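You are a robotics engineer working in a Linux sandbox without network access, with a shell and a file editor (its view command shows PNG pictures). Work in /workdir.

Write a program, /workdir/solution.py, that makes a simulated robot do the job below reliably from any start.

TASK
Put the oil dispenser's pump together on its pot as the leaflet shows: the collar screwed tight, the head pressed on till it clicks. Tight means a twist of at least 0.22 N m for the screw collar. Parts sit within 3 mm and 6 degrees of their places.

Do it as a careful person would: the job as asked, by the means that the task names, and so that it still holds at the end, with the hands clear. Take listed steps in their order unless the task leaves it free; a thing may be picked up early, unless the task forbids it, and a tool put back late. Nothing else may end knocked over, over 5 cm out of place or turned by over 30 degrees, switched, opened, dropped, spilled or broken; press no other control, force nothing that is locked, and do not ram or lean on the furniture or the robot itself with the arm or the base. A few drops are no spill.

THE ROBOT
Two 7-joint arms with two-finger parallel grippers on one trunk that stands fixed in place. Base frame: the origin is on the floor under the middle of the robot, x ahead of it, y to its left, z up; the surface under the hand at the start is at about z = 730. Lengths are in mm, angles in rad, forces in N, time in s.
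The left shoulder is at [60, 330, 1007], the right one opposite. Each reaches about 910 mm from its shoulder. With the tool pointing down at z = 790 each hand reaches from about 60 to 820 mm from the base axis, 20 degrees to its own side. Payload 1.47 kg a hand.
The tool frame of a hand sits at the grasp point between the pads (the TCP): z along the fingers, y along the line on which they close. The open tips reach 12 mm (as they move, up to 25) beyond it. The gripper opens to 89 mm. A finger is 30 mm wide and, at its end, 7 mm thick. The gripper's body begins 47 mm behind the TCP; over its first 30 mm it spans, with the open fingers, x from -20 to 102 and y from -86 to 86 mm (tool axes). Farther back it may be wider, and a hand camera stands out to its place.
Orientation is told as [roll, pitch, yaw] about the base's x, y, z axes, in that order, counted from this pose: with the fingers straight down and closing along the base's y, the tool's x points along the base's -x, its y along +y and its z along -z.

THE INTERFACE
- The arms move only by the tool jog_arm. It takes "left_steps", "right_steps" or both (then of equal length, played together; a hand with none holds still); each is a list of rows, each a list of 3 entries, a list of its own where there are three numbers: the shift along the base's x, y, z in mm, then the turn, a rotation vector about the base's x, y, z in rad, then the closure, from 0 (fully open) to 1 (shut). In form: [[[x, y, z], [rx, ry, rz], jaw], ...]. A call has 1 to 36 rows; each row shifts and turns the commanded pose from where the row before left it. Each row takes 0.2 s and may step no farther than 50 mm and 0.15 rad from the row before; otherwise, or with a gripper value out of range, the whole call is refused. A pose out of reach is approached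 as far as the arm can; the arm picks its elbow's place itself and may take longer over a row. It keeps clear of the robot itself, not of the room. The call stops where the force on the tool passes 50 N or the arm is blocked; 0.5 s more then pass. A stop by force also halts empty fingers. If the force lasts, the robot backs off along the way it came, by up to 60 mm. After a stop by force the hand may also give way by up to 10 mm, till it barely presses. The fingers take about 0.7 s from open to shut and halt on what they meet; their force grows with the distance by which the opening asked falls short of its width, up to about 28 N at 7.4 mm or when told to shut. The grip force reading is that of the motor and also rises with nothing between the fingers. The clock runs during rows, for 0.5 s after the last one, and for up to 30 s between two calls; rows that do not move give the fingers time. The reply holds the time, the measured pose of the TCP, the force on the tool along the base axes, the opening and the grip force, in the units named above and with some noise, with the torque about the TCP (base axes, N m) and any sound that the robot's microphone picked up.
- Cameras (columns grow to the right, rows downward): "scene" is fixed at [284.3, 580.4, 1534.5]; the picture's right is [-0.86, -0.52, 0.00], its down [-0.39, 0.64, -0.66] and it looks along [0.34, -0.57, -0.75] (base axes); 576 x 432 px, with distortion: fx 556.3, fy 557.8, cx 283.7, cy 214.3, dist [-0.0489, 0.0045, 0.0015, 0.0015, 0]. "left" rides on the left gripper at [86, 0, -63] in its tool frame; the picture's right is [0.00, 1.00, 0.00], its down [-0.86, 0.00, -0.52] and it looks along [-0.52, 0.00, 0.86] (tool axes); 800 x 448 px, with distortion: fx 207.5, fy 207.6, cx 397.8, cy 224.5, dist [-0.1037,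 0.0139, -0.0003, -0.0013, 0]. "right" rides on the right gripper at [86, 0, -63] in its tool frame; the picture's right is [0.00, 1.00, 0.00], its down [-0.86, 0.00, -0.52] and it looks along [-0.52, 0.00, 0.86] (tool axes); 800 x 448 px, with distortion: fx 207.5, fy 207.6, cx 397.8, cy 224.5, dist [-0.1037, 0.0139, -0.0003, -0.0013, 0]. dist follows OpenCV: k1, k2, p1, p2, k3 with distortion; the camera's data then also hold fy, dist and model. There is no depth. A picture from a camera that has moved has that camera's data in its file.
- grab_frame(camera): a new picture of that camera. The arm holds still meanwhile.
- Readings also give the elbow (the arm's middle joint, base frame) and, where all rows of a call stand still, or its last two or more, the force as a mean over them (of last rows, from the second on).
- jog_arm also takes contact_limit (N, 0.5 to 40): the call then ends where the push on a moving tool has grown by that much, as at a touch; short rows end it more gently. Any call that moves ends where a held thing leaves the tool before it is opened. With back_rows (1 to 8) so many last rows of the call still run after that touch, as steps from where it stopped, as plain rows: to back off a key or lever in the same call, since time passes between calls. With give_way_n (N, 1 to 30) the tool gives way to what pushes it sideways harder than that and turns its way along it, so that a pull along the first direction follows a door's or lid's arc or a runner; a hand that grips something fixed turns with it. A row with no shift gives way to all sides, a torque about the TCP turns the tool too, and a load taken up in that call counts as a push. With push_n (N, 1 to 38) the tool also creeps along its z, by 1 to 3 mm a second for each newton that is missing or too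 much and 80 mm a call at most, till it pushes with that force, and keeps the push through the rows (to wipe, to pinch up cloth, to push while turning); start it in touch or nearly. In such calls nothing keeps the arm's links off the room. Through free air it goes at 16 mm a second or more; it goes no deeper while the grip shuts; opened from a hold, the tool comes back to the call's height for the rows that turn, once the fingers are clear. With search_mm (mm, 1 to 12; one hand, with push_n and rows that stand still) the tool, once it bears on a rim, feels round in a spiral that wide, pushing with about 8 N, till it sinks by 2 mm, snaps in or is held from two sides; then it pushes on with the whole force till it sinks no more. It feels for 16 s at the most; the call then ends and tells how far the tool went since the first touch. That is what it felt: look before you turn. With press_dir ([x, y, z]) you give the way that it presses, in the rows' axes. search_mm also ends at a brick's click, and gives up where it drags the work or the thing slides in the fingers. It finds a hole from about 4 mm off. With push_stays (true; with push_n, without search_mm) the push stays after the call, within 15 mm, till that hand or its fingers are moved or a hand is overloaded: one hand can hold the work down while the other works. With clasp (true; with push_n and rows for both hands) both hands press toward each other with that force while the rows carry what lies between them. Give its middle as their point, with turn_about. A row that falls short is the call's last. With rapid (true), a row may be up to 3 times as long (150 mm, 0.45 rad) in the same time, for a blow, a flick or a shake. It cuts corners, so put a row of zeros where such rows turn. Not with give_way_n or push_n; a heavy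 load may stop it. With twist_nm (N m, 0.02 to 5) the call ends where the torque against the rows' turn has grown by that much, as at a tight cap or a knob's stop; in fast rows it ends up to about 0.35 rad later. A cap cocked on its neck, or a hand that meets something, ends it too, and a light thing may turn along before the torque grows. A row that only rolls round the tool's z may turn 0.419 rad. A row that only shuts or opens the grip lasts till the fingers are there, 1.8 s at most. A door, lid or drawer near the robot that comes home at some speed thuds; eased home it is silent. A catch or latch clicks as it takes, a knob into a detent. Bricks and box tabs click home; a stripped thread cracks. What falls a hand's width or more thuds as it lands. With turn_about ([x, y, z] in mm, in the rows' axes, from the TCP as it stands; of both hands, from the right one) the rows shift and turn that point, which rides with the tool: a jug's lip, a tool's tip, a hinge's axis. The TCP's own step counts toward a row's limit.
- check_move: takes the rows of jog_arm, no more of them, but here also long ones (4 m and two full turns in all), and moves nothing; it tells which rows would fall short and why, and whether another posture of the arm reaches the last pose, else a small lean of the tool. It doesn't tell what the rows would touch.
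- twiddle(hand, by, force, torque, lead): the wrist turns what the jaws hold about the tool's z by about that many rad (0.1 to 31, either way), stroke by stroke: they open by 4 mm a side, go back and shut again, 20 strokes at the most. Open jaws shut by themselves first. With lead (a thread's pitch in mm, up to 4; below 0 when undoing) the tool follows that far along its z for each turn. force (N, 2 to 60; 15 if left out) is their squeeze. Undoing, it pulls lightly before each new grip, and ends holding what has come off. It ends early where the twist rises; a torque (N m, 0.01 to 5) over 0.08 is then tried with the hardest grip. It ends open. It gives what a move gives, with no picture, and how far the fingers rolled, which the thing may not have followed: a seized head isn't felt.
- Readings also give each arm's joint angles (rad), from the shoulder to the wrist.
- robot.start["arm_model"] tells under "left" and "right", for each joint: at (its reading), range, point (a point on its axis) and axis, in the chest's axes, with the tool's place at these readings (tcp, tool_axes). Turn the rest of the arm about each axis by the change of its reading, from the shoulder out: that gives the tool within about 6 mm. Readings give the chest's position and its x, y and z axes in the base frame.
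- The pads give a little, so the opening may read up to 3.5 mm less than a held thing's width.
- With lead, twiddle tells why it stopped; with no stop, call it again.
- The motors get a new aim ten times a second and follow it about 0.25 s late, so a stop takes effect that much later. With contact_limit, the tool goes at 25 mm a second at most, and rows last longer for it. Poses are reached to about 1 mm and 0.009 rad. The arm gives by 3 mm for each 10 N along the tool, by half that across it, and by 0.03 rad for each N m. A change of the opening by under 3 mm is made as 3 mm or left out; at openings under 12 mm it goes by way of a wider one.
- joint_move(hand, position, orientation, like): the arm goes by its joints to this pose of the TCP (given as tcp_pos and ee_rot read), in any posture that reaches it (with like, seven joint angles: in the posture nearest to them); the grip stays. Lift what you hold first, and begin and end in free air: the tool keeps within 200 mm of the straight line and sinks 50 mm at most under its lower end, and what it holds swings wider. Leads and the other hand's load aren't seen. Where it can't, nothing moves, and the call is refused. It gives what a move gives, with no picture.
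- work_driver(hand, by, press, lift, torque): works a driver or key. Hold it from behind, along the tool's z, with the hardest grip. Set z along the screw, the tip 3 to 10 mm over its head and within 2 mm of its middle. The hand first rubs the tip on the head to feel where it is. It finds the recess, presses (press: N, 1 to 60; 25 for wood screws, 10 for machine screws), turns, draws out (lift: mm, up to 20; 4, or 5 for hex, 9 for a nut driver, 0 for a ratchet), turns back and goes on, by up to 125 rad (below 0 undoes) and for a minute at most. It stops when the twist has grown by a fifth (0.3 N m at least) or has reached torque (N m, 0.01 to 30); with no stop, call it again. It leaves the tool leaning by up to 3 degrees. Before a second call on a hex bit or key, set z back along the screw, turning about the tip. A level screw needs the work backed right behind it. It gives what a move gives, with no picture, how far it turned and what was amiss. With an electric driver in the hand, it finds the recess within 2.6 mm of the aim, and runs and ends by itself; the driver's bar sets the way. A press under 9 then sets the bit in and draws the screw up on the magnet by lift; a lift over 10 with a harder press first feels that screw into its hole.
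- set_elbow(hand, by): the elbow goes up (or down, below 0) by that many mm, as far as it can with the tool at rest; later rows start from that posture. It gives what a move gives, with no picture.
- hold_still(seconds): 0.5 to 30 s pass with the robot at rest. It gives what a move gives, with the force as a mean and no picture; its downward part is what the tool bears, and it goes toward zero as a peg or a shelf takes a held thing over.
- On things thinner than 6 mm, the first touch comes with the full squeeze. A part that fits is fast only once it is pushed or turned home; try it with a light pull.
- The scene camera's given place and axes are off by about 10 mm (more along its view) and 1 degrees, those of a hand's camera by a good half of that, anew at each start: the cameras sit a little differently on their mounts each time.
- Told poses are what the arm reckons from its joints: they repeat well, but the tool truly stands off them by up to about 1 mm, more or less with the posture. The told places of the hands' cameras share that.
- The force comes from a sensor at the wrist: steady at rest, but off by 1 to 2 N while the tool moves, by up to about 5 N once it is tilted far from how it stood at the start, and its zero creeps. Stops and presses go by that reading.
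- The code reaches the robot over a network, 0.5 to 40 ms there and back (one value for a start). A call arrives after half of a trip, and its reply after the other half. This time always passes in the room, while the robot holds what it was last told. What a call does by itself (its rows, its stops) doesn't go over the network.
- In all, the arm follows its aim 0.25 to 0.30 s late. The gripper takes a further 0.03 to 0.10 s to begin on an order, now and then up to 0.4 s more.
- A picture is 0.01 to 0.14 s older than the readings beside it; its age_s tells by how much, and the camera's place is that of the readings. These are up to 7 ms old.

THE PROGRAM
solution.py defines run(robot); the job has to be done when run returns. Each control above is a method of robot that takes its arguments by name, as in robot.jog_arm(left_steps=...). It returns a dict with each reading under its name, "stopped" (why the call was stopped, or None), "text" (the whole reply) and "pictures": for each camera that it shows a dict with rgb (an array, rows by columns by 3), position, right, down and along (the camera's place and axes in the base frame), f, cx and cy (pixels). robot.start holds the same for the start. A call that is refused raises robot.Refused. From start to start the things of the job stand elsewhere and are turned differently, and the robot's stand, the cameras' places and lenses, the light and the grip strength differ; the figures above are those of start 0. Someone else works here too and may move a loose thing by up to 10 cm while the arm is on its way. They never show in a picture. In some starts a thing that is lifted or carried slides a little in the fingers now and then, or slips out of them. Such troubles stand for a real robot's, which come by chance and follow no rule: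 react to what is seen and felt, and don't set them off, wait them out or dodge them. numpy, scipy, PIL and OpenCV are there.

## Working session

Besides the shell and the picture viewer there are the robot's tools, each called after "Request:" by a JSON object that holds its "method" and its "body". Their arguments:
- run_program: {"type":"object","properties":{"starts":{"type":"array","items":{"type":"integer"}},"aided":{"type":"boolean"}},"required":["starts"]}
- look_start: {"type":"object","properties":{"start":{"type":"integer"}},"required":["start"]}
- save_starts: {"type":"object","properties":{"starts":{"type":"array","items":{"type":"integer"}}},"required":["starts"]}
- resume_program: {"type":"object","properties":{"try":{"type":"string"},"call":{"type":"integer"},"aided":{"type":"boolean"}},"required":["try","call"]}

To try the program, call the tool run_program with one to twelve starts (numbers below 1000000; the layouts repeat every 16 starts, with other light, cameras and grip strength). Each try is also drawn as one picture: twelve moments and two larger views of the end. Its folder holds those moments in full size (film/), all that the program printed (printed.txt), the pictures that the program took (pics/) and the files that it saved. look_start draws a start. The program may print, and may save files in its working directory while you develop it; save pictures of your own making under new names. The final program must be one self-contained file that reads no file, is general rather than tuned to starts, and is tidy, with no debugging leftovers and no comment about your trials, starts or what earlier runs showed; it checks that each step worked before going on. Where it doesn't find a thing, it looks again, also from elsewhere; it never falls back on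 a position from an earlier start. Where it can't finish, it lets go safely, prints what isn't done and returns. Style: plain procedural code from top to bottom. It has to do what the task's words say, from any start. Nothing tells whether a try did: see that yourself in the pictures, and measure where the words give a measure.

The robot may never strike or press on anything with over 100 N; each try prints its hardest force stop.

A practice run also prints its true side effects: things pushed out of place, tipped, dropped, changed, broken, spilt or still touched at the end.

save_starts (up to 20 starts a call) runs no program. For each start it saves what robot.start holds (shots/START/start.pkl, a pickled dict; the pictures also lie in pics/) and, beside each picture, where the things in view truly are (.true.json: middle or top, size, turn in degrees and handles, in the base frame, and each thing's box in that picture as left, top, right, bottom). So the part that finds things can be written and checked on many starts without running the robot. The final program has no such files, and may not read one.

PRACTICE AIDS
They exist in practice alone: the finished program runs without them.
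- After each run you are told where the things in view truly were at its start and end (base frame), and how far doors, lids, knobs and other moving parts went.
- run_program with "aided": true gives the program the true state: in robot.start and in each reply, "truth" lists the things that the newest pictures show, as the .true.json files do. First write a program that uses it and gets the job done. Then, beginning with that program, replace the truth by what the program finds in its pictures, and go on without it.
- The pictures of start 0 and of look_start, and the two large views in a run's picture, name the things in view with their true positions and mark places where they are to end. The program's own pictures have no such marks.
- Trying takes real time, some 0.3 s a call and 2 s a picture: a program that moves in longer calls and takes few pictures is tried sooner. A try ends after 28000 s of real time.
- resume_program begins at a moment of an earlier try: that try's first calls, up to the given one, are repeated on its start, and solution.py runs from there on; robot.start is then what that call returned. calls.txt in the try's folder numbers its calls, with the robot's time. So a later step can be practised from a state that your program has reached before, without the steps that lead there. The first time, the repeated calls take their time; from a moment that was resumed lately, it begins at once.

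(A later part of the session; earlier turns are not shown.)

View /workdir/runs/038_start124/film.png

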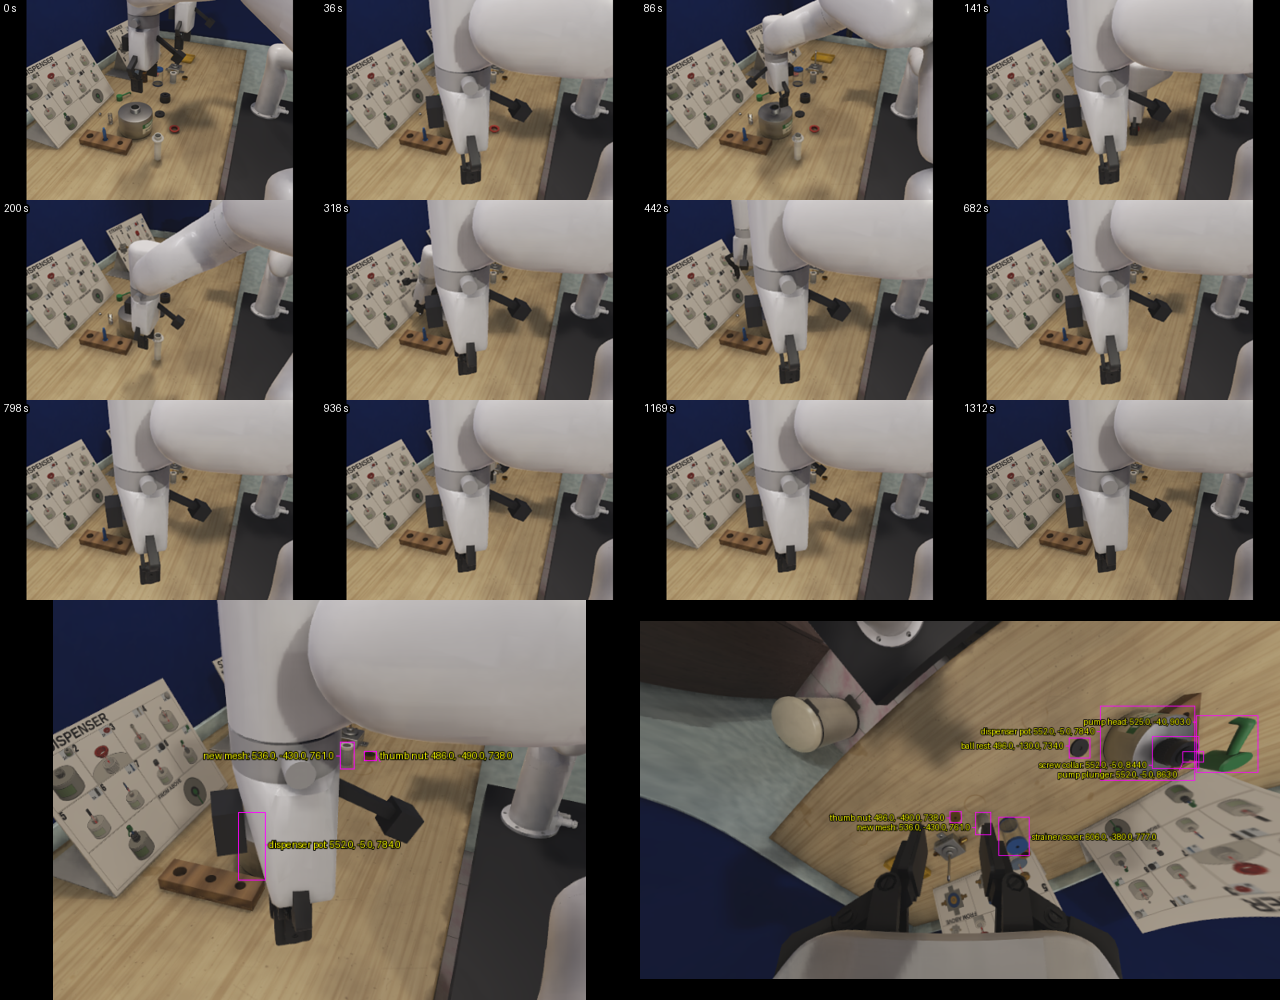

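```bash
cd /workdir && cat /tmp/pl.py | head -30; python /tmp/pl.py runs/038_start124 270 860 | cut -c1-120 | head -130
```

```text
import glob,json,os,sys,numpy as np
d=glob.glob('/workdir/runs/'+sys.argv[1]+'*')[0]
fs=sorted(glob.glob(d+'/pics/*.json'),key=lambda f:int(os.path.basename(f).split('_')[0]))
calls=[l.split() for l in open(d+'/calls.txt')]
g=[c for c in calls if c[3]=='grab_frame']
out=[]
for f,c in zip([f for f in fs if not os.path.basename(f).startswith('000')],g):
    j=json.load(open(f)); n=os.path.basename(f)[:-5]
    if float(sys.argv[2])<=float(c[1])<=float(sys.argv[3]): out.append('%s #%s t%s %s'%(n,c[0],c[1][:-2],np.round(j['position']).astype(int).tolist()))
for i in range(0,len(out),4): print(' | '.join(out[i:i+4]))Traceback (most recent call last):
  File "/tmp/pl.py", line 2, in <module>
    d=glob.glob('/workdir/runs/'+sys.argv[1]+'*')[0]
      ~~~~~~~~~~~~~~~~~~~~~~~~~~~~~~~~~~~~~~~~~~~^^^
IndexError: list index out of range
```

```bash
cd /workdir && python /tmp/pl.py 038_start124 270 900; cat /tmp/mont2.py
```

```text
223_right #192 t274 [774, -48, 938] | 228_right #197 t281 [739, -151, 937] | 234_right #202 t287 [661, -140, 887] | 238_right #206 t293 [616, -55, 897]
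261_left #226 t340 [316, 285, 1007] | 263_left #228 t342 [446, 284, 1008] | 265_left #230 t344 [576, 281, 1008] | 267_left #232 t346 [574, 99, 1008]
269_left #234 t348 [445, 100, 1008] | 271_left #236 t350 [314, 99, 1008] | 277_right #241 t357 [314, -286, 1008] | 279_right #243 t358 [446, -285, 1007]
281_right #245 t360 [575, -284, 1007] | 283_right #247 t362 [573, -99, 1008] | 285_right #249 t364 [444, -102, 1007] | 287_right #251 t366 [314, -100, 1008]
293_right #256 t378 [593, 6, 898] | 297_right #260 t384 [634, 89, 907] | 302_right #265 t391 [708, 68, 978] | 306_right #269 t396 [764, -38, 957]
312_right #274 t403 [732, -140, 958] | 316_right #278 t408 [658, -130, 887] | 320_right #282 t414 [613, -46, 897] | 326_right #287 t421 [659, -130, 888]
330_right #291 t427 [735, -138, 947] | 334_right #295 t432 [767, -37, 937] | 338_right #299 t437 [708, 67, 978] | 344_right #304 t444 [635, 89, 907]
349_right #309 t451 [592, 6, 898] | 353_right #313 t456 [607, -20, 889] | 377_left #335 t512 [314, 285, 1008] | 379_left #337 t514 [447, 284, 1008]
381_left #339 t515 [576, 282, 1008] | 383_left #341 t518 [574, 100, 1009] | 386_left #343 t521 [444, 99, 1007] | 388_left #345 t523 [314, 99, 1008]
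394_right #351 t531 [314, -286, 1007] | 396_right #353 t533 [445, -285, 1007] | 398_right #355 t535 [575, -283, 1008] | 400_right #357 t537 [574, -100, 1008]
402_right #359 t539 [443, -101, 1007] | 404_right #361 t540 [314, -101, 1008] | 410_right #366 t552 [596, 2, 888] | 414_right #370 t558 [635, 87, 907]
419_right #375 t565 [709, 65, 977] | 424_right #380 t571 [768, -40, 938] | 429_right #385 t578 [735, -143, 947] | 435_right #390 t584 [658, -133, 888]
439_right #394 t590 [613, -47, 897] | 456_right #410 t637 [651, -13, 794] | 460_right #414 t642 [630, -22, 1030] | 473_left #426 t666 [315, 286, 1008]
475_left #428 t668 [447, 282, 1007] | 477_left #430 t670 [576, 283, 1008] | 479_left #432 t672 [574, 99, 1008] | 481_left #434 t674 [444, 100, 1008]
483_left #436 t675 [314, 99, 1008] | 489_right #441 t683 [315, -287, 1008] | 491_right #443 t684 [446, -284, 1008] | 493_right #445 t686 [576, -284, 1008]
495_right #447 t688 [573, -100, 1007] | 497_right #449 t690 [444, -100, 1008] | 499_right #451 t692 [314, -100, 1007] | 504_right #456 t702 [312, -264, 888]
508_right #460 t708 [433, -211, 888] | 512_right #464 t714 [542, -287, 888] | 517_right #468 t720 [536, -419, 898] | 521_right #472 t726 [419, -482, 897]
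525_right #476 t732 [304, -416, 888] | 529_right #480 t738 [420, -348, 898] | 535_right #486 t753 [321, -358, 953] | 540_right #490 t757 [376, -246, 953]
544_right #494 t761 [345, -310, 1022] | 546_right #496 t768 [342, -311, 890] | 548_right #498 t770 [345, -311, 847] | 554_right #504 t777 [344, -311, 820]
559_right #509 t785 [456, -65, 970] | 561_right #511 t787 [451, 25, 971] | 563_right #513 t788 [466, -13, 970] | 577_left #526 t810 [753, 75, 953]
581_left #530 t815 [723, -46, 952] | 585_left #534 t819 [736, 12, 1022] | 587_left #536 t824 [752, 6, 927] | 589_left #538 t826 [752, 5, 882]
595_left #544 t833 [752, 5, 857] | 604_left #552 t846 [450, -35, 1007] | 606_left #554 t847 [459, 54, 1007] | 608_left #556 t849 [467, 0, 1007]
618_left #566 t866 [546, 34, 953] | 622_left #570 t870 [518, 172, 953] | 626_left #574 t874 [532, 103, 1022] | 628_left #576 t878 [532, 104, 958]
630_left #578 t880 [532, 101, 912] | 634_left #581 t885 [532, 101, 875] | 639_left #586 t892 [449, -36, 1019] | 641_left #588 t893 [457, 54, 1020]
643_left #590 t894 [466, 0, 1019]
import sys,glob,os,numpy as np,cv2
from PIL import Image
d=glob.glob('/workdir/runs/'+sys.argv[1]+'*')[0]
ims=[]
for n in sys.argv[2:]:
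    f=glob.glob(d+'/pics/%03d_*.png'%int(n))[0]
    im=np.array(Image.open(f))[::-1,::-1,:3].copy(); im=cv2.resize(im,(533,298),interpolation=cv2.INTER_AREA); cv2.putText(im,os.path.basename(f)[:-4],(5,18),0,.6,(255,255,0),1); ims.append(im)
while len(ims)%3: ims.append(ims[0]*0)
Image.fromarray(np.vstack([np.hstack(ims[i:i+3]) for i in range(0,len(ims),3)])).save('/tmp/a.png')
```

```bash
cd /workdir && python /tmp/mont2.py 038_start124 238 353 456 460 529 548 554 563 608
```

```text
(no output)
```

View /tmp/a.png

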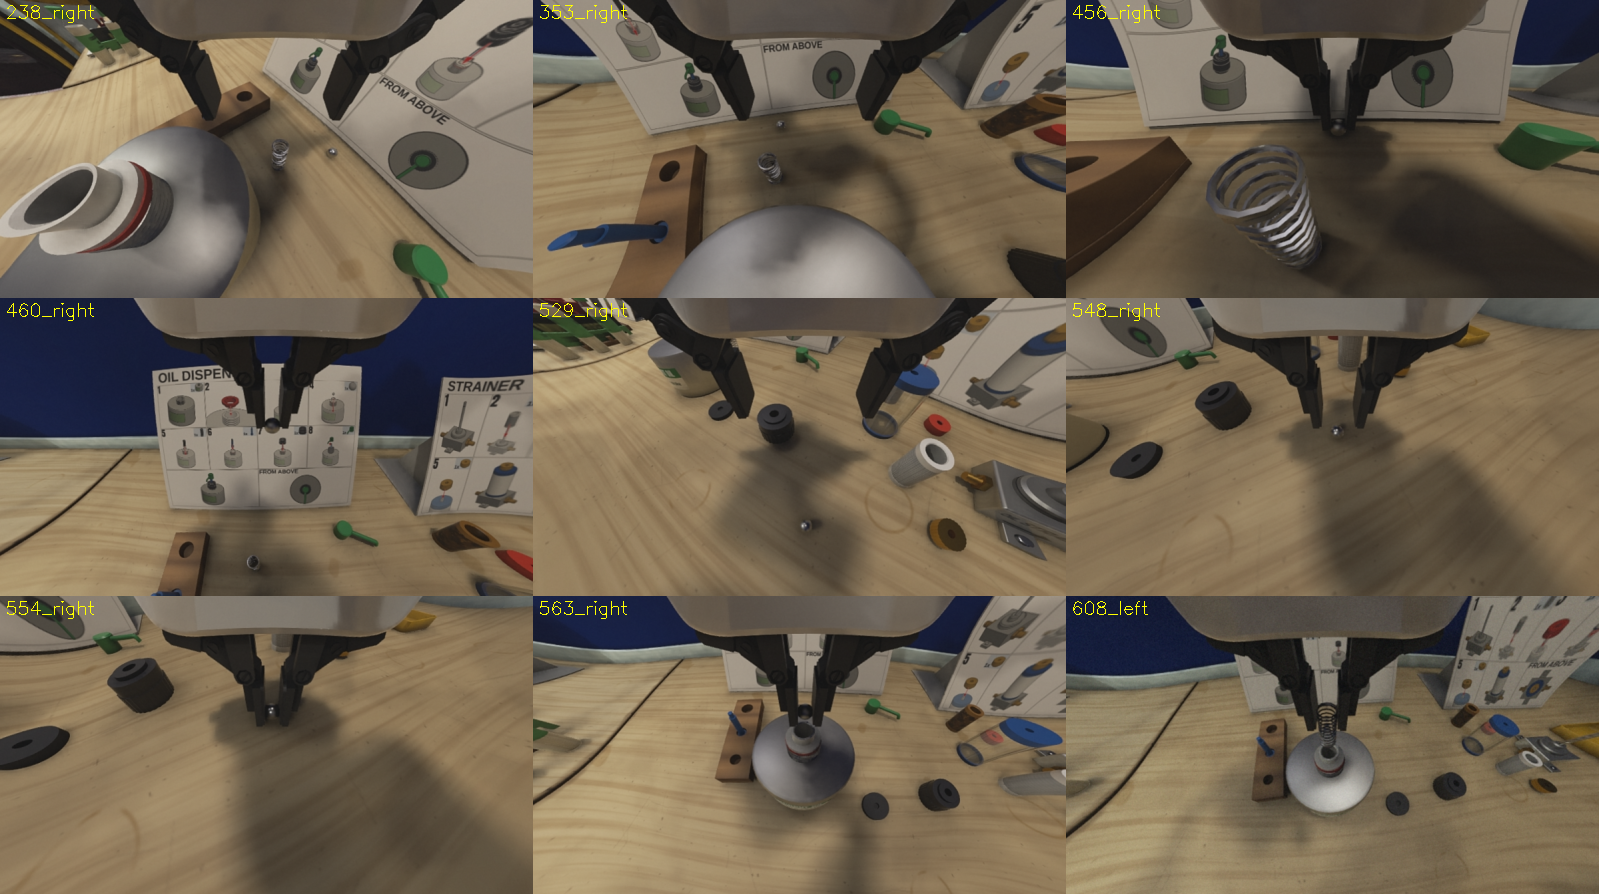

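Request:
{"method": "run_program", "body": {"starts": [129,130,131,132,133,134], "aided": false}}

```text
start 129: the program ran to its end; ended at 873 s after 589 calls; force stops 0; side effects: none; picture: runs/039_start129/film.png
truly, at the start (base frame, mm): dispenser pot middle [553.0, -107.0, 784.0], turned -95.0 degrees; neck seal middle [390.0, -214.0, 736.0], turned 35.0 degrees; pump barrel middle [570.0, 129.0, 785.0], turned 85.0 degrees; valve ball middle [587.0, -291.0, 737.0], turned -144.0 degrees; pump spring middle [692.0, -168.0, 755.0], turned 111.0 degrees; pump plunger middle [574.0, 35.0, 773.0], turned -78.0 degrees; screw collar middle [409.0, -128.0, 748.0], turned -152.0 degrees; pump head middle [565.0, -379.0, 743.0], turned 34.0 degrees; ball rest middle [496.0, -230.0, 734.0], turned 90.0 degrees; strainer cover middle [606.0, -480.0, 777.0], turned 90.0 degrees; new mesh middle [536.0, -530.0, 761.0], turned 90.0 degrees; clogged mesh middle [686.0, -480.0, 761.0], turned 90.0 degrees; drying block middle [574.0, 35.0, 743.0], turned -78.0 degrees; thumb nut middle [486.0, -590.0, 738.0], turned 90.0 degrees; leaflet middle [851.0, -108.0, 863.0], turned -93.0 degrees; mesh retainer middle [656.0, -570.0, 737.0], turned 90.0 degrees
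truly, at the end (base frame, mm): dispenser pot middle [553.0, -107.0, 784.0], turned -96.0 degrees; neck seal middle [554.0, -107.0, 836.0], turned 91.0 degrees; pump barrel middle [554.0, -107.0, 802.0], turned 71.0 degrees; pump plunger middle [554.0, -107.0, 863.0], turned -80.0 degrees; screw collar middle [553.0, -107.0, 844.0], turned -171.0 degrees; pump head middle [526.0, -104.0, 903.0], turned -96.0 degrees; small coconut oil bottle middle [406.0, 487.0, 788.0], turned -110.0 degrees; small coconut oil bottle middle [486.0, 487.0, 788.0], turned -90.0 degrees; small coconut oil bottle middle [566.0, 487.0, 788.0], turned -70.0 degrees; new mesh middle [536.0, -530.0, 761.0], turned 90.0 degrees; green price rail middle [506.0, 558.0, 756.0], turned 0.0 degrees; ball rest middle [496.0, -230.0, 734.0], turned 90.0 degrees; strainer cover middle [606.0, -480.0, 777.0], turned 90.0 degrees; sign board middle [506.0, 600.0, 769.0], turned 0.0 degrees; thumb nut middle [486.0, -590.0, 738.0], turned 90.0 degrees; board holder middle [506.0, 600.0, 742.0], turned -90.0 degrees
The pump is together.

start 130: the program ran to its end; ended at 825 s after 553 calls; force stops 0; side effects: none; picture: runs/039_start130/film.png
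truly, at the start (base frame, mm): dispenser pot middle [569.0, 65.0, 784.0], turned -91.0 degrees; neck seal middle [679.0, -239.0, 736.0], turned 60.0 degrees; pump barrel middle [448.0, 77.0, 785.0], turned 142.0 degrees; pump spring middle [422.0, 187.0, 755.0], turned 133.0 degrees; pump plunger middle [600.0, 222.0, 773.0], turned -99.0 degrees; screw collar middle [380.0, -72.0, 748.0], turned 102.0 degrees; pump head middle [511.0, -237.0, 743.0], turned -30.0 degrees; ball rest middle [496.0, -80.0, 734.0], turned 90.0 degrees; drying block middle [600.0, 222.0, 743.0], turned -99.0 degrees; strainer cover middle [606.0, -330.0, 777.0], turned 90.0 degrees
truly, at the end (base frame, mm): dispenser pot middle [569.0, 64.0, 784.0], turned -91.0 degrees; pump plunger middle [569.0, 64.0, 863.0], turned -115.0 degrees; screw collar middle [569.0, 64.0, 844.0], turned 123.0 degrees; pump head middle [542.0, 64.0, 903.0], turned -90.0 degrees; thumb nut middle [486.0, -440.0, 738.0], turned 90.0 degrees; new mesh middle [536.0, -380.0, 761.0], turned 90.0 degrees; small coconut oil bottle middle [406.0, 637.0, 788.0], turned -110.0 degrees; strainer cover middle [606.0, -330.0, 777.0], turned 90.0 degrees; small coconut oil bottle middle [486.0, 637.0, 788.0], turned -90.0 degrees; drying block middle [600.0, 222.0, 743.0], turned -99.0 degrees; small coconut oil bottle middle [566.0, 637.0, 788.0], turned -70.0 degrees
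The pump is together.

start 131: the program ran to its end; ended at 806 s after 531 calls; force stops 0; side effects: none; picture: runs/039_start131/film.png
truly, at the start (base frame, mm): dispenser pot middle [636.0, 44.0, 784.0], turned 2.0 degrees; neck seal middle [439.0, -202.0, 736.0], turned -21.0 degrees; pump barrel middle [598.0, 277.0, 785.0], turned 70.0 degrees; valve ball middle [613.0, -72.0, 737.0], turned -104.0 degrees; pump spring middle [687.0, 245.0, 755.0], turned -157.0 degrees; pump plunger middle [649.0, 179.0, 773.0], turned -91.0 degrees; screw collar middle [485.0, 102.0, 748.0], turned -151.0 degrees; pump head middle [380.0, 10.0, 743.0], turned -128.0 degrees; ball rest middle [546.0, -80.0, 734.0], turned 90.0 degrees; strainer cover middle [656.0, -330.0, 777.0], turned 90.0 degrees; new mesh middle [586.0, -380.0, 761.0], turned 90.0 degrees; clogged mesh middle [736.0, -330.0, 761.0], turned 90.0 degrees; thumb nut middle [536.0, -440.0, 738.0], turned 90.0 degrees; drying block middle [649.0, 179.0, 743.0], turned -91.0 degrees
truly, at the end (base frame, mm): dispenser pot middle [638.0, 43.0, 784.0], turned 2.0 degrees; pump plunger middle [637.0, 43.0, 863.0], turned 127.0 degrees; screw collar middle [638.0, 43.0, 844.0], turned -153.0 degrees; pump head middle [638.0, 16.0, 903.0], turned 2.0 degrees; thumb nut middle [536.0, -440.0, 738.0], turned 90.0 degrees; new mesh middle [586.0, -380.0, 761.0], turned 90.0 degrees; strainer cover middle [656.0, -330.0, 777.0], turned 90.0 degrees
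The pump is together.

start 132: the program ran to its end; ended at 815 s after 523 calls; force stops 0; side effects: none; picture: runs/039_start132/film.png
truly, at the start (base frame, mm): dispenser pot middle [438.0, -51.0, 784.0], turned 105.0 degrees; neck seal middle [740.0, -147.0, 736.0], turned -71.0 degrees; pump barrel middle [641.0, 153.0, 785.0], turned 55.0 degrees; valve ball middle [625.0, -239.0, 737.0], turned 94.0 degrees; pump spring middle [644.0, -171.0, 755.0], turned -68.0 degrees; pump plunger middle [640.0, 60.0, 773.0], turned -96.0 degrees; screw collar middle [581.0, -41.0, 748.0], turned -83.0 degrees; pump head middle [656.0, -362.0, 743.0], turned 86.0 degrees; ball rest middle [546.0, -180.0, 734.0], turned 90.0 degrees; strainer cover middle [656.0, -430.0, 777.0], turned 90.0 degrees; new mesh middle [586.0, -480.0, 761.0], turned 90.0 degrees; drying block middle [640.0, 60.0, 743.0], turned -96.0 degrees
truly, at the end (base frame, mm): dispenser pot middle [439.0, -51.0, 784.0], turned 105.0 degrees; neck seal middle [439.0, -50.0, 836.0], turned -56.0 degrees; pump barrel middle [439.0, -51.0, 802.0], turned 30.0 degrees; pump plunger middle [438.0, -51.0, 863.0], turned 151.0 degrees; screw collar middle [439.0, -51.0, 844.0], turned 64.0 degrees; pump head middle [465.0, -45.0, 903.0], turned 104.0 degrees; small coconut oil bottle middle [536.0, 537.0, 788.0], turned -90.0 degrees; new mesh middle [586.0, -480.0, 761.0], turned 90.0 degrees; thumb nut middle [536.0, -540.0, 738.0], turned 90.0 degrees; strainer cover middle [656.0, -430.0, 777.0], turned 90.0 degrees; small coconut oil bottle middle [616.0, 537.0, 788.0], turned -70.0 degrees; ball rest middle [546.0, -180.0, 734.0], turned 90.0 degrees; green price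 rail middle [556.0, 608.0, 756.0], turned 0.0 degrees
The pump is together.

start 133: the program ran to its end; ended at 829 s after 521 calls; force stops 0; side effects: none; picture: runs/039_start133/film.png
truly, at the start (base frame, mm): dispenser pot middle [641.0, -18.0, 784.0], turned -85.0 degrees; neck seal middle [525.0, 10.0, 736.0], turned -164.0 degrees; pump barrel middle [707.0, 228.0, 785.0], turned -156.0 degrees; valve ball middle [635.0, 206.0, 737.0], turned 149.0 degrees; pump spring middle [609.0, -129.0, 755.0], turned 12.0 degrees; pump plunger middle [613.0, 116.0, 773.0], turned -91.0 degrees; screw collar middle [410.0, -222.0, 748.0], turned -166.0 degrees; pump head middle [523.0, -247.0, 743.0], turned 16.0 degrees; ball rest middle [546.0, -130.0, 734.0], turned 90.0 degrees; drying block middle [613.0, 116.0, 743.0], turned -91.0 degrees; strainer cover middle [656.0, -380.0, 777.0], turned 90.0 degrees; new mesh middle [586.0, -430.0, 761.0], turned 90.0 degrees; thumb nut middle [536.0, -490.0, 738.0], turned 90.0 degrees; clogged mesh middle [736.0, -380.0, 761.0], turned 90.0 degrees
truly, at the end (base frame, mm): dispenser pot middle [641.0, -18.0, 784.0], turned -85.0 degrees; neck seal middle [642.0, -18.0, 836.0], turned -154.0 degrees; pump barrel middle [642.0, -18.0, 802.0], turned -176.0 degrees; pump plunger middle [641.0, -18.0, 863.0], turned -68.0 degrees; screw collar middle [641.0, -18.0, 844.0], turned -167.0 degrees; pump head middle [614.0, -20.0, 903.0], turned -85.0 degrees; thumb nut middle [536.0, -490.0, 738.0], turned 90.0 degrees; new mesh middle [586.0, -430.0, 761.0], turned 90.0 degrees; small coconut oil bottle middle [536.0, 587.0, 788.0], turned -90.0 degrees; strainer cover middle [656.0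, -380.0, 777.0], turned 90.0 degrees; small coconut oil bottle middle [616.0, 587.0, 788.0], turned -70.0 degrees
The pump is together.

start 134: the program ran to its end; ended at 931 s after 601 calls; force stops 0; side effects: none; picture: runs/039_start134/film.png
truly, at the start (base frame, mm): dispenser pot middle [523.0, 41.0, 784.0], turned -81.0 degrees; neck seal middle [399.0, -35.0, 736.0], turned -99.0 degrees; pump barrel middle [734.0, 170.0, 785.0], turned 136.0 degrees; valve ball middle [621.0, -234.0, 737.0], turned -128.0 degrees; pump spring middle [656.0, 82.0, 755.0], turned 24.0 degrees; pump plunger middle [565.0, 227.0, 773.0], turned -116.0 degrees; screw collar middle [639.0, -128.0, 748.0], turned -90.0 degrees; pump head middle [702.0, -131.0, 743.0], turned -8.0 degrees; ball rest middle [546.0, -80.0, 734.0], turned 90.0 degrees; drying block middle [565.0, 227.0, 743.0], turned -116.0 degrees; strainer cover middle [656.0, -330.0, 777.0], turned 90.0 degrees; new mesh middle [586.0, -380.0, 761.0], turned 90.0 degrees; thumb nut middle [536.0, -440.0, 738.0], turned 90.0 degrees; clogged mesh middle [736.0, -330.0, 761.0], turned 90.0 degrees
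truly, at the end (base frame, mm): dispenser pot middle [524.0, 41.0, 784.0], turned -81.0 degrees; pump plunger middle [524.0, 40.0, 863.0], turned 108.0 degrees; screw collar middle [524.0, 41.0, 844.0], turned 76.0 degrees; pump head middle [497.0, 36.0, 903.0], turned -81.0 degrees; thumb nut middle [536.0, -440.0, 738.0], turned 90.0 degrees; new mesh middle [586.0, -380.0, 761.0], turned 90.0 degrees; small coconut oil bottle middle [456.0, 637.0, 788.0], turned -110.0 degrees; drying block middle [565.0, 227.0, 743.0], turned -116.0 degrees; strainer cover middle [656.0, -330.0, 777.0], turned 90.0 degrees; small coconut oil bottle middle [536.0, 637.0, 788.0], turned -90.0 degrees
Looking again: the seal is not where it was.
The pump is together.
```

```bash
cd /workdir; md5sum solution.py old/solution_v3.py runs/038_start123/solution.py runs/039_start134/solution.py; grep -nE "open\(|pickle|imread|imwrite|truth|devres|note\(" solution.py; cat runs/03[89]_*/printed.txt | sort | uniq -c
```

```text
de0f6ba1906986b654b65e86ca23b3db  solution.py
de0f6ba1906986b654b65e86ca23b3db  old/solution_v3.py
de0f6ba1906986b654b65e86ca23b3db  runs/038_start123/solution.py
de0f6ba1906986b654b65e86ca23b3db  runs/039_start134/solution.py
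      2 Looking again: the fingers missed the ball.
      1 Looking again: the head has slid in the fingers.
      1 Looking again: the seal has slid in the fingers.
      3 Looking again: the seal is not where it was.
     12 The pump is together.
```

Request:
{"method": "run_program", "body": {"starts": [135,136,137,138], "aided": false}}

```text
start 135: the program ran to its end; ended at 1232 s after 830 calls; force stops 0; side effects: none; picture: runs/040_start135/film.png
truly, at the start (base frame, mm): dispenser pot middle [554.0, -95.0, 784.0], turned -100.0 degrees; neck seal middle [483.0, -369.0, 736.0], turned 172.0 degrees; pump barrel middle [445.0, 22.0, 785.0], turned -174.0 degrees; valve ball middle [444.0, -74.0, 737.0], turned -67.0 degrees; pump spring middle [662.0, -75.0, 755.0], turned 69.0 degrees; pump plunger middle [613.0, 50.0, 773.0], turned -94.0 degrees; screw collar middle [682.0, -137.0, 748.0], turned -21.0 degrees; pump head middle [356.0, -268.0, 743.0], turned -21.0 degrees; ball rest middle [496.0, -230.0, 734.0], turned 90.0 degrees; drying block middle [613.0, 50.0, 743.0], turned -94.0 degrees; strainer cover middle [606.0, -480.0, 777.0], turned 90.0 degrees; new mesh middle [536.0, -530.0, 761.0], turned 90.0 degrees; small coconut oil bottle middle [406.0, 487.0, 788.0], turned -110.0 degrees; small coconut oil bottle middle [486.0, 487.0, 788.0], turned -90.0 degrees
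truly, at the end (base frame, mm): dispenser pot middle [555.0, -95.0, 784.0], turned -100.0 degrees; pump plunger middle [555.0, -95.0, 863.0], turned -139.0 degrees; screw collar middle [555.0, -95.0, 844.0], turned 149.0 degrees; pump head middle [528.0, -91.0, 902.0], turned -98.0 degrees; small coconut oil bottle middle [406.0, 487.0, 788.0], turned -110.0 degrees; small coconut oil bottle middle [486.0, 487.0, 788.0], turned -90.0 degrees; small coconut oil bottle middle [566.0, 487.0, 788.0], turned -70.0 degrees; new mesh middle [536.0, -530.0, 761.0], turned 90.0 degrees; green price rail middle [506.0, 558.0, 756.0], turned 0.0 degrees; ball rest middle [496.0, -230.0, 734.0], turned 90.0 degrees; strainer cover middle [606.0, -480.0, 777.0], turned 90.0 degrees; sign board middle [506.0, 600.0, 769.0], turned 0.0 degrees; thumb nut middle [486.0, -590.0, 738.0], turned 90.0 degrees; board holder middle [506.0, 600.0, 742.0], turned -90.0 degrees
Looking again: the right arm was stopped (stopped in row 6 (right hand): the held thing left the tool; the commanded pose is now the measured one).
Looking again: the left arm was stopped (stopped in row 11 (left hand): the held thing left the tool; the commanded pose is now the measured one).
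Looking again: something is in the way to the head.
The pump is together.

start 136: the program ran to its end; ended at 871 s after 540 calls; force stops 0; side effects: none; picture: runs/040_start136/film.png
truly, at the start (base frame, mm): dispenser pot middle [520.0, 60.0, 784.0], turned 7.0 degrees; neck seal middle [744.0, -24.0, 736.0], turned 153.0 degrees; pump barrel middle [463.0, 201.0, 785.0], turned 85.0 degrees; valve ball middle [677.0, -82.0, 737.0], turned 74.0 degrees; pump spring middle [688.0, 25.0, 755.0], turned -60.0 degrees; pump plunger middle [655.0, 208.0, 773.0], turned -93.0 degrees; screw collar middle [565.0, -182.0, 748.0], turned 128.0 degrees; pump head middle [678.0, -199.0, 743.0], turned -54.0 degrees; drying block middle [655.0, 208.0, 743.0], turned -93.0 degrees; ball rest middle [546.0, -80.0, 734.0], turned 90.0 degrees
truly, at the end (base frame, mm): dispenser pot middle [521.0, 60.0, 784.0], turned 6.0 degrees; pump plunger middle [521.0, 60.0, 863.0], turned 151.0 degrees; screw collar middle [521.0, 60.0, 844.0], turned 139.0 degrees; pump head middle [524.0, 33.0, 903.0], turned 6.0 degrees; thumb nut middle [536.0, -440.0, 738.0], turned 90.0 degrees; new mesh middle [586.0, -380.0, 761.0], turned 90.0 degrees; small coconut oil bottle middle [456.0, 637.0, 788.0], turned -110.0 degrees; strainer cover middle [656.0, -330.0, 777.0], turned 90.0 degrees; small coconut oil bottle middle [536.0, 637.0, 788.0], turned -90.0 degrees
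The pump is together.

start 137: the program ran to its end; ended at 1149 s after 761 calls; force stops 0; side effects: none; picture: runs/040_start137/film.png
truly, at the start (base frame, mm): dispenser pot middle [636.0, -83.0, 784.0], turned -93.0 degrees; neck seal middle [459.0, -134.0, 736.0], turned 154.0 degrees; pump barrel middle [577.0, 118.0, 785.0], turned -118.0 degrees; valve ball middle [735.0, -137.0, 737.0], turned 16.0 degrees; pump spring middle [639.0, -222.0, 755.0], turned 166.0 degrees; pump plunger middle [633.0, 33.0, 773.0], turned -90.0 degrees; screw collar middle [460.0, 31.0, 748.0], turned 93.0 degrees; pump head middle [787.0, -358.0, 743.0], turned 109.0 degrees; ball rest middle [546.0, -230.0, 734.0], turned 90.0 degrees; drying block middle [633.0, 33.0, 743.0], turned -90.0 degrees; small coconut oil bottle middle [456.0, 487.0, 788.0], turned -110.0 degrees; small coconut oil bottle middle [536.0, 487.0, 788.0], turned -90.0 degrees; strainer cover middle [656.0, -480.0, 777.0], turned 90.0 degrees
truly, at the end (base frame, mm): dispenser pot middle [636.0, -83.0, 784.0], turned -93.0 degrees; pump barrel middle [636.0, -83.0, 802.0], turned -143.0 degrees; valve ball middle [636.0, -83.0, 762.0], turned 80.0 degrees; pump spring middle [637.0, -83.0, 801.0], turned 121.0 degrees; pump plunger middle [636.0, -83.0, 863.0], turned -26.0 degrees; screw collar middle [636.0, -83.0, 844.0], turned 62.0 degrees; pump head middle [609.0, -81.0, 903.0], turned -94.0 degrees; small coconut oil bottle middle [456.0, 487.0, 788.0], turned -110.0 degrees; small coconut oil bottle middle [536.0, 487.0, 788.0], turned -90.0 degrees; small coconut oil bottle middle [616.0, 487.0, 788.0], turned -70.0 degrees; green price rail middle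 [556.0, 558.0, 756.0], turned 0.0 degrees; ball rest middle [546.0, -230.0, 734.0], turned 90.0 degrees; new mesh middle [586.0, -530.0, 761.0], turned 90.0 degrees; sign board middle [556.0, 600.0, 769.0], turned 0.0 degrees; thumb nut middle [536.0, -590.0, 738.0], turned 90.0 degrees; strainer cover middle [656.0, -480.0, 777.0], turned 90.0 degrees
Looking again: the fingers missed the ball.
The pump is together.

start 138: the program ran to its end; ended at 979 s after 646 calls; force stops 0; side effects: none; picture: runs/040_start138/film.png
truly, at the start (base frame, mm): dispenser pot middle [623.0, -53.0, 784.0], turned -81.0 degrees; neck seal middle [479.0, -18.0, 736.0], turned 0.0 degrees; pump barrel middle [622.0, -181.0, 785.0], turned 51.0 degrees; valve ball middle [463.0, -314.0, 737.0], turned -143.0 degrees; pump spring middle [734.0, -10.0, 755.0], turned 136.0 degrees; pump plunger middle [618.0, 137.0, 773.0], turned -78.0 degrees; screw collar middle [578.0, -261.0, 748.0], turned 22.0 degrees; pump head middle [732.0, -254.0, 743.0], turned -78.0 degrees; ball rest middle [546.0, -180.0, 734.0], turned 90.0 degrees; strainer cover middle [656.0, -430.0, 777.0], turned 90.0 degrees; new mesh middle [586.0, -480.0, 761.0], turned 90.0 degrees; thumb nut middle [536.0, -540.0, 738.0], turned 90.0 degrees; clogged mesh middle [736.0, -430.0, 761.0], turned 90.0 degrees; drying block middle [618.0, 137.0, 743.0], turned -78.0 degrees; mesh retainer middle [706.0, -520.0, 737.0], turned 90.0 degrees
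truly, at the end (base frame, mm): dispenser pot middle [624.0, -53.0, 784.0], turned -81.0 degrees; neck seal middle [625.0, -53.0, 836.0], turned -10.0 degrees; pump barrel middle [624.0, -53.0, 802.0], turned 54.0 degrees; pump plunger middle [624.0, -53.0, 863.0], turned 166.0 degrees; screw collar middle [624.0, -53.0, 844.0], turned 34.0 degrees; pump head middle [597.0, -57.0, 903.0], turned -81.0 degrees; small coconut oil bottle middle [456.0, 537.0, 788.0], turned -110.0 degrees; small coconut oil bottle middle [536.0, 537.0, 788.0], turned -90.0 degrees; new mesh middle [586.0, -480.0, 761.0], turned 90.0 degrees; thumb nut middle [536.0, -540.0, 738.0], turned 90.0 degrees; strainer cover middle [656.0, -430.0, 777.0], turned 90.0 degrees; small coconut oil bottle middle [616.0, 537.0, 788.0], turned -70.0 degrees; ball rest middle [546.0, -180.0, 734.0], turned 90.0 degrees; green price rail middle [556.0, 608.0, 756.0], turned 0.0 degrees; sign board middle [556.0, 650.0, 769.0], turned 0.0 degrees
The pump is together.
```

```bash
cd /workdir; md5sum solution.py runs/040_start135/solution.py; python /tmp/pl.py 040_start135 120 1240 | cut -c1-190
```

```text
de0f6ba1906986b654b65e86ca23b3db  solution.py
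de0f6ba1906986b654b65e86ca23b3db  runs/040_start135/solution.py
105_right #87 t122 [444, -266, 953] | 109_right #91 t127 [409, -327, 1022] | 113_right #94 t134 [409, -328, 888] | 115_right #96 t136 [408, -327, 843]
122_right #102 t144 [409, -328, 820] | 128_right #107 t151 [452, -142, 950] | 130_right #109 t153 [460, -51, 950] | 132_right #111 t154 [469, -90, 950]
140_right #118 t162 [473, -40, 957] | 142_right #120 t164 [465, -140, 958] | 151_right #128 t177 [473, -39, 958] | 154_right #130 t178 [466, -139, 957]
158_right #134 t183 [384, -62, 953] | 163_right #138 t188 [343, 61, 952] | 167_right #142 t192 [364, -6, 1022] | 169_right #144 t194 [364, -5, 987]
172_right #146 t197 [365, -6, 942] | 181_right #155 t207 [365, -5, 918] | 186_right #159 t212 [452, -141, 1052] | 188_right #161 t214 [459, -50, 1052]
190_right #163 t215 [470, -89, 1052] | 206_right #177 t243 [473, -39, 966] | 208_right #179 t244 [466, -140, 965] | 213_right #183 t249 [368, -145, 953]
217_right #187 t253 [345, -20, 952] | 221_right #191 t257 [357, -87, 1022] | 224_right #193 t264 [358, -90, 891] | 226_right #195 t266 [358, -90, 846]
235_right #204 t276 [357, -89, 820] | 241_right #209 t283 [452, -140, 970] | 243_right #211 t285 [458, -51, 969] | 245_right #213 t286 [469, -90, 970]
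258_right #225 t303 [721, 19, 952] | 262_right #229 t308 [767, -113, 952] | 267_right #233 t312 [745, -47, 1022] | 269_right #235 t316 [745, -49, 927]
271_right #237 t319 [745, -48, 882] | 279_right #244 t327 [746, -47, 857] | 285_right #250 t337 [452, -140, 1008] | 287_right #252 t339 [460, -51, 1007]
289_right #254 t340 [469, -89, 1008] | 302_right #266 t360 [542, -27, 952] | 306_right #270 t364 [507, 92, 952] | 311_right #274 t368 [528, 32, 1023]
313_right #276 t372 [530, 34, 957] | 315_right #278 t375 [529, 34, 913] | 318_right #281 t379 [530, 35, 876] | 322_right #285 t385 [453, -141, 1020]
324_right #287 t387 [460, -51, 1021] | 327_right #289 t388 [470, -89, 1021] | 338_right #300 t406 [474, -39, 1009] | 340_right #302 t408 [466, -139, 1008]
346_right #307 t413 [552, -97, 948] | 350_right #311 t419 [649, -6, 967] | 355_right #316 t425 [759, -46, 998] | 359_right #320 t429 [802, -167, 978]
365_right #325 t435 [728, -266, 928] | 370_right #330 t442 [597, -243, 948] | 374_right #334 t447 [653, -144, 917] | 379_right #339 t455 [773, -72, 951]
384_right #343 t459 [766, -212, 952] | 388_right #347 t463 [769, -143, 1022] | 390_right #349 t469 [769, -142, 910] | 392_right #351 t472 [768, -142, 866]
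395_right #354 t477 [769, -141, 824] | 403_right #361 t489 [454, -142, 1018] | 405_right #363 t491 [460, -51, 1016] | 407_right #365 t492 [471, -90, 1017]
424_right #381 t520 [474, -39, 1008] | 426_right #383 t522 [465, -140, 1009] | 450_right #404 t627 [474, -39, 1009] | 452_right #406 t629 [465, -139, 1008]
499_right #451 t698 [468, -238, 1008] | 502_right #454 t701 [632, -243, 1008] | 504_right #456 t703 [721, -108, 1009] | 506_right #458 t706 [653, 38, 1009]
508_right #460 t708 [490, 58, 1008] | 510_right #462 t711 [392, -69, 1008] | 515_right #467 t719 [381, -133, 952] | 519_right #471 t723 [477, -234, 953]
524_right #475 t727 [429, -183, 1022] | 526_right #477 t733 [429, -183, 903] | 528_right #479 t736 [429, -184, 857] | 534_right #485 t744 [430, -182, 822]
542_left #493 t758 [316, 286, 1007] | 544_left #495 t760 [446, 285, 1008] | 546_left #497 t762 [577, 283, 1008] | 548_left #499 t764 [574, 100, 1008]
551_left #501 t766 [445, 101, 1008] | 553_left #503 t768 [315, 100, 1008] | 558_right #508 t775 [315, -286, 1007] | 560_right #510 t777 [446, -285, 1008]
562_right #512 t779 [576, -283, 1006] | 564_right #514 t781 [574, -100, 1008] | 566_right #516 t783 [444, -101, 1008] | 568_right #518 t785 [314, -101, 1007]
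573_right #523 t793 [288, -45, 887] | 577_right #527 t799 [344, 74, 888] | 581_right #531 t805 [476, 92, 888] | 586_right #535 t811 [558, -12, 937]
590_right #539 t816 [514, -137, 937] | 594_right #543 t822 [384, -164, 887] | 598_right #547 t827 [424, -35, 887] | 618_left #566 t877 [320, -11, 791]
622_left #570 t882 [321, -10, 1029] | 629_left #576 t899 [317, 288, 1008] | 631_left #578 t901 [447, 285, 1008] | 633_left #580 t903 [578, 284, 1008]
635_left #582 t905 [574, 100, 1008] | 637_left #584 t907 [445, 101, 1008] | 639_left #586 t909 [315, 101, 1007] | 644_right #591 t916 [315, -287, 1007]
646_right #593 t918 [446, -285, 1008] | 648_right #595 t919 [576, -282, 1008] | 650_right #597 t922 [574, -101, 1008] | 652_right #599 t923 [444, -101, 1006]
654_right #601 t925 [314, -100, 1008] | 659_right #606 t933 [379, -15, 918] | 663_right #610 t939 [442, 102, 887] | 668_right #614 t945 [575, 109, 888]
673_right #619 t951 [650, -1, 998] | 677_right #623 t956 [597, -123, 998] | 681_right #627 t960 [464, -140, 997] | 685_right #631 t965 [514, -14, 908]
690_right #636 t974 [465, -140, 998] | 694_right #640 t979 [596, -123, 998] | 698_right #644 t983 [652, -2, 997] | 702_right #648 t988 [576, 108, 887]
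706_right #652 t994 [443, 101, 888] | 711_right #656 t1000 [380, -14, 918] | 715_right #660 t1005 [515, -13, 988] | 719_right #664 t1012 [450, 76, 952]
723_right #668 t1016 [588, 69, 952] | 727_right #672 t1020 [522, 87, 1007] | 729_right #674 t1026 [519, 85, 886] | 735_left #680 t1037 [316, 287, 1008]
737_left #682 t1039 [447, 284, 1008] | 739_left #684 t1041 [576, 284, 1007] | 741_left #686 t1043 [575, 100, 1008] | 743_left #688 t1045 [445, 101, 1008]
745_left #690 t1046 [315, 100, 1007] | 751_right #695 t1054 [316, -286, 1007] | 753_right #697 t1055 [447, -285, 1008] | 755_right #699 t1057 [576, -284, 1008]
757_right #701 t1059 [575, -99, 1007] | 759_right #703 t1061 [444, -101, 1008] | 761_right #705 t1063 [314, -101, 1007] | 766_right #710 t1071 [378, -18, 917]
770_right #714 t1077 [442, 100, 887] | 775_right #719 t1084 [575, 105, 898] | 780_right #724 t1090 [650, -5, 998] | 785_right #729 t1095 [595, -126, 998]
790_right #734 t1101 [464, -143, 998] | 794_right #738 t1105 [514, -17, 907] | 800_right #743 t1115 [464, -140, 998] | 805_right #748 t1120 [596, -124, 997]
809_right #752 t1125 [651, -2, 998] | 813_right #756 t1130 [576, 108, 887] | 817_right #760 t1136 [443, 101, 888] | 821_right #764 t1142 [379, -14, 917]
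825_right #768 t1146 [515, -13, 987] | 829_right #772 t1153 [450, 76, 952] | 833_right #776 t1158 [590, 68, 953] | 837_right #780 t1162 [521, 86, 1006]
839_right #782 t1168 [520, 86, 886] | 842_right #784 t1171 [520, 86, 842] | 850_right #792 t1180 [521, 86, 807] | 855_right #797 t1188 [628, -34, 999]
857_right #799 t1190 [649, -121, 1000] | 859_right #801 t1191 [652, -71, 1000] | 876_right #818 t1215 [469, -237, 1031] | 879_right #821 t1218 [632, -243, 1033]
881_right #823 t1221 [722, -108, 1032] | 883_right #825 t1223 [651, 41, 1033] | 885_right #827 t1225 [492, 58, 1033] | 887_right #829 t1228 [392, -69, 1032]
```

View /workdir/runs/040_start135/film.png

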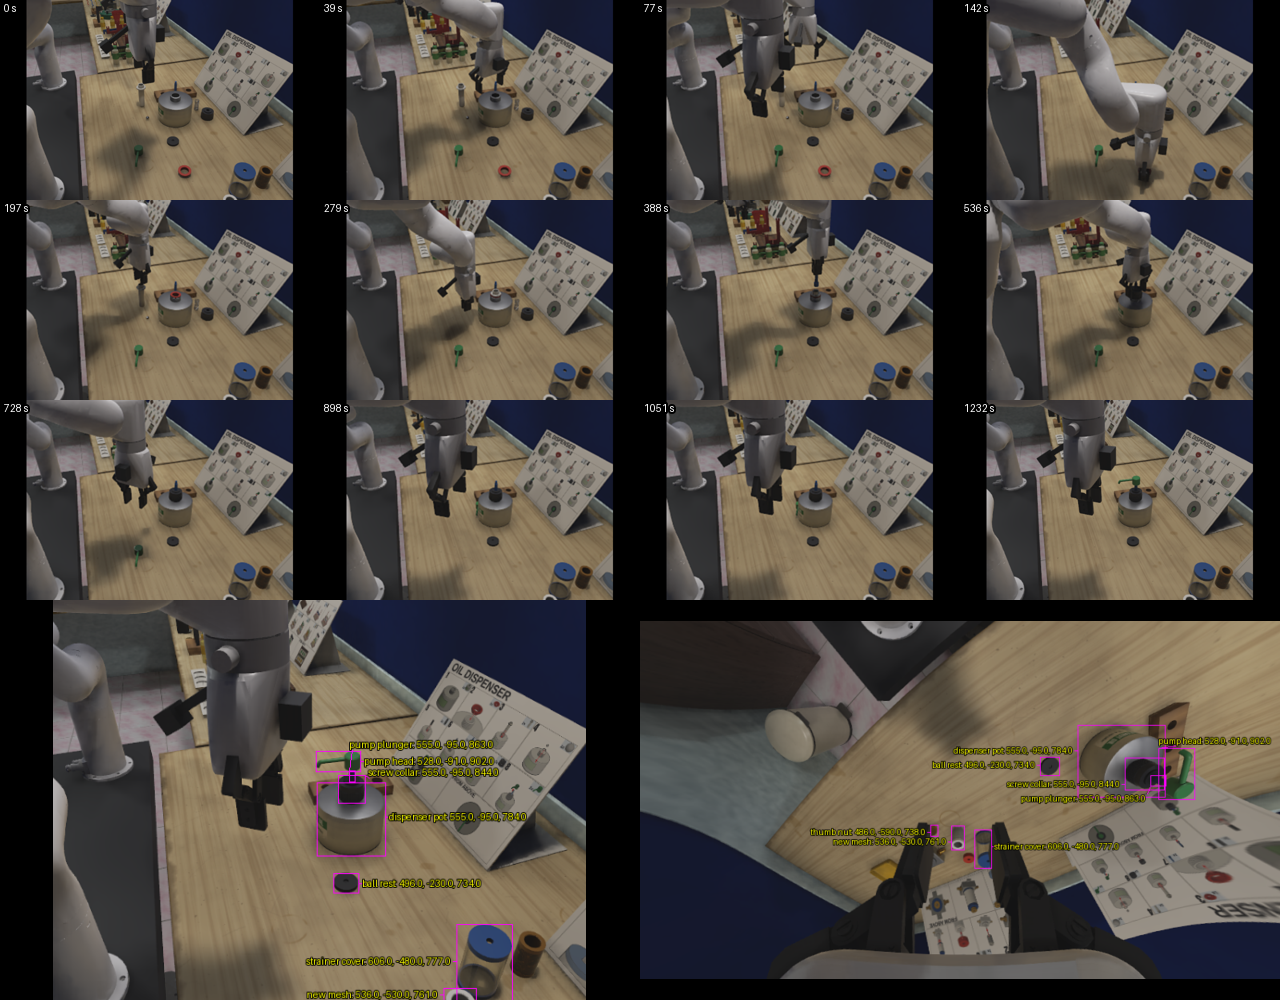

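```bash
cd /workdir && python /tmp/mont2.py 040_start135 534 598 622 685 729 794 850 859 887
```

```text
(no output)
```

View /tmp/a.png

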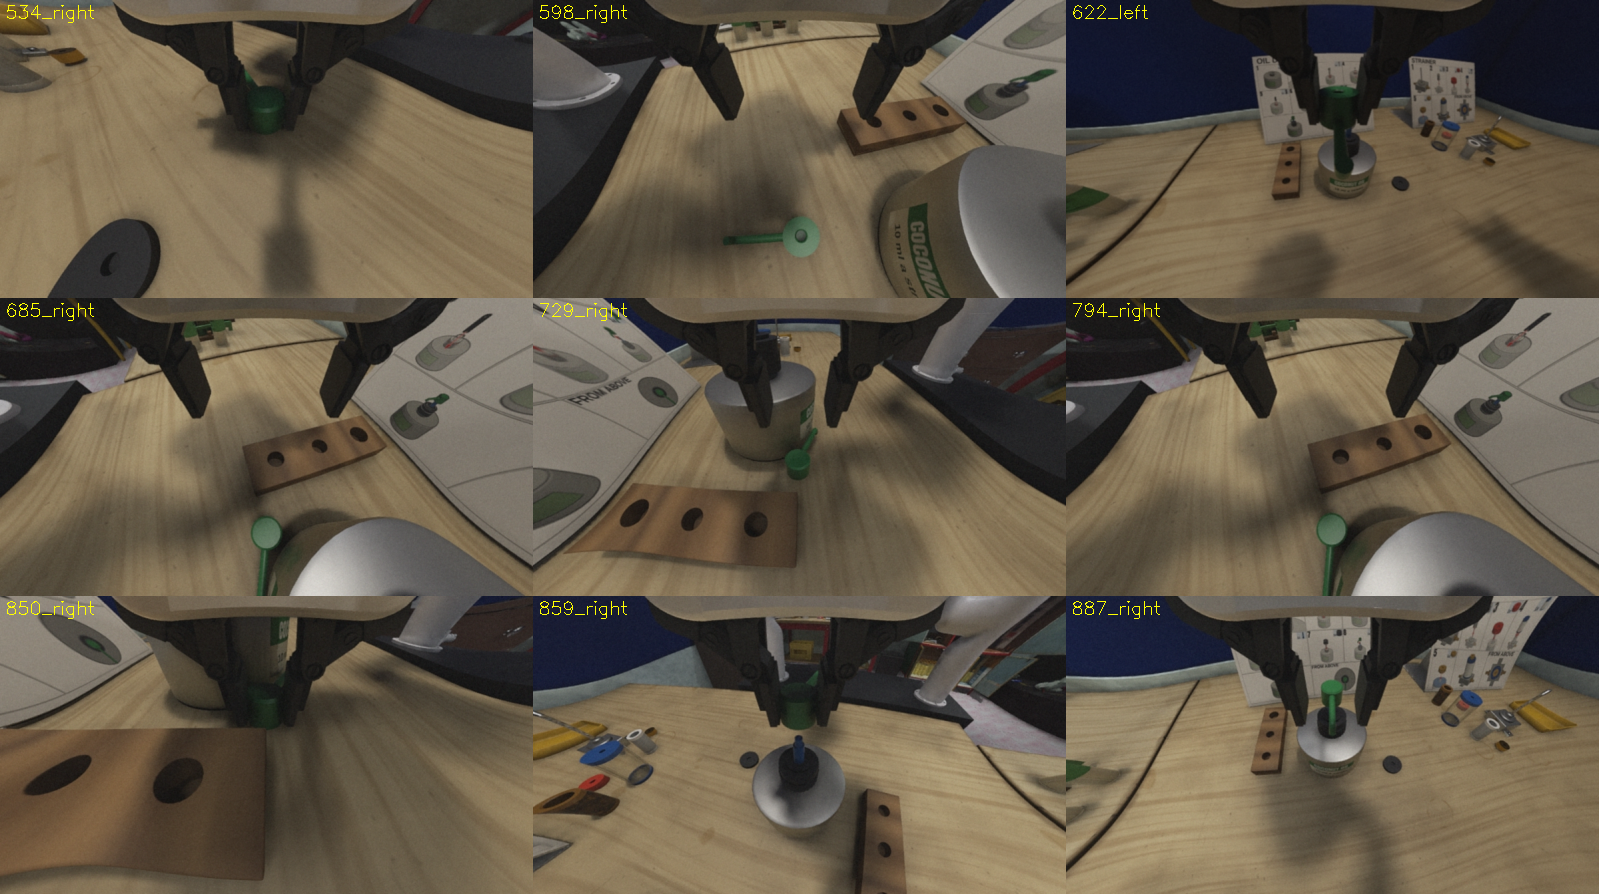

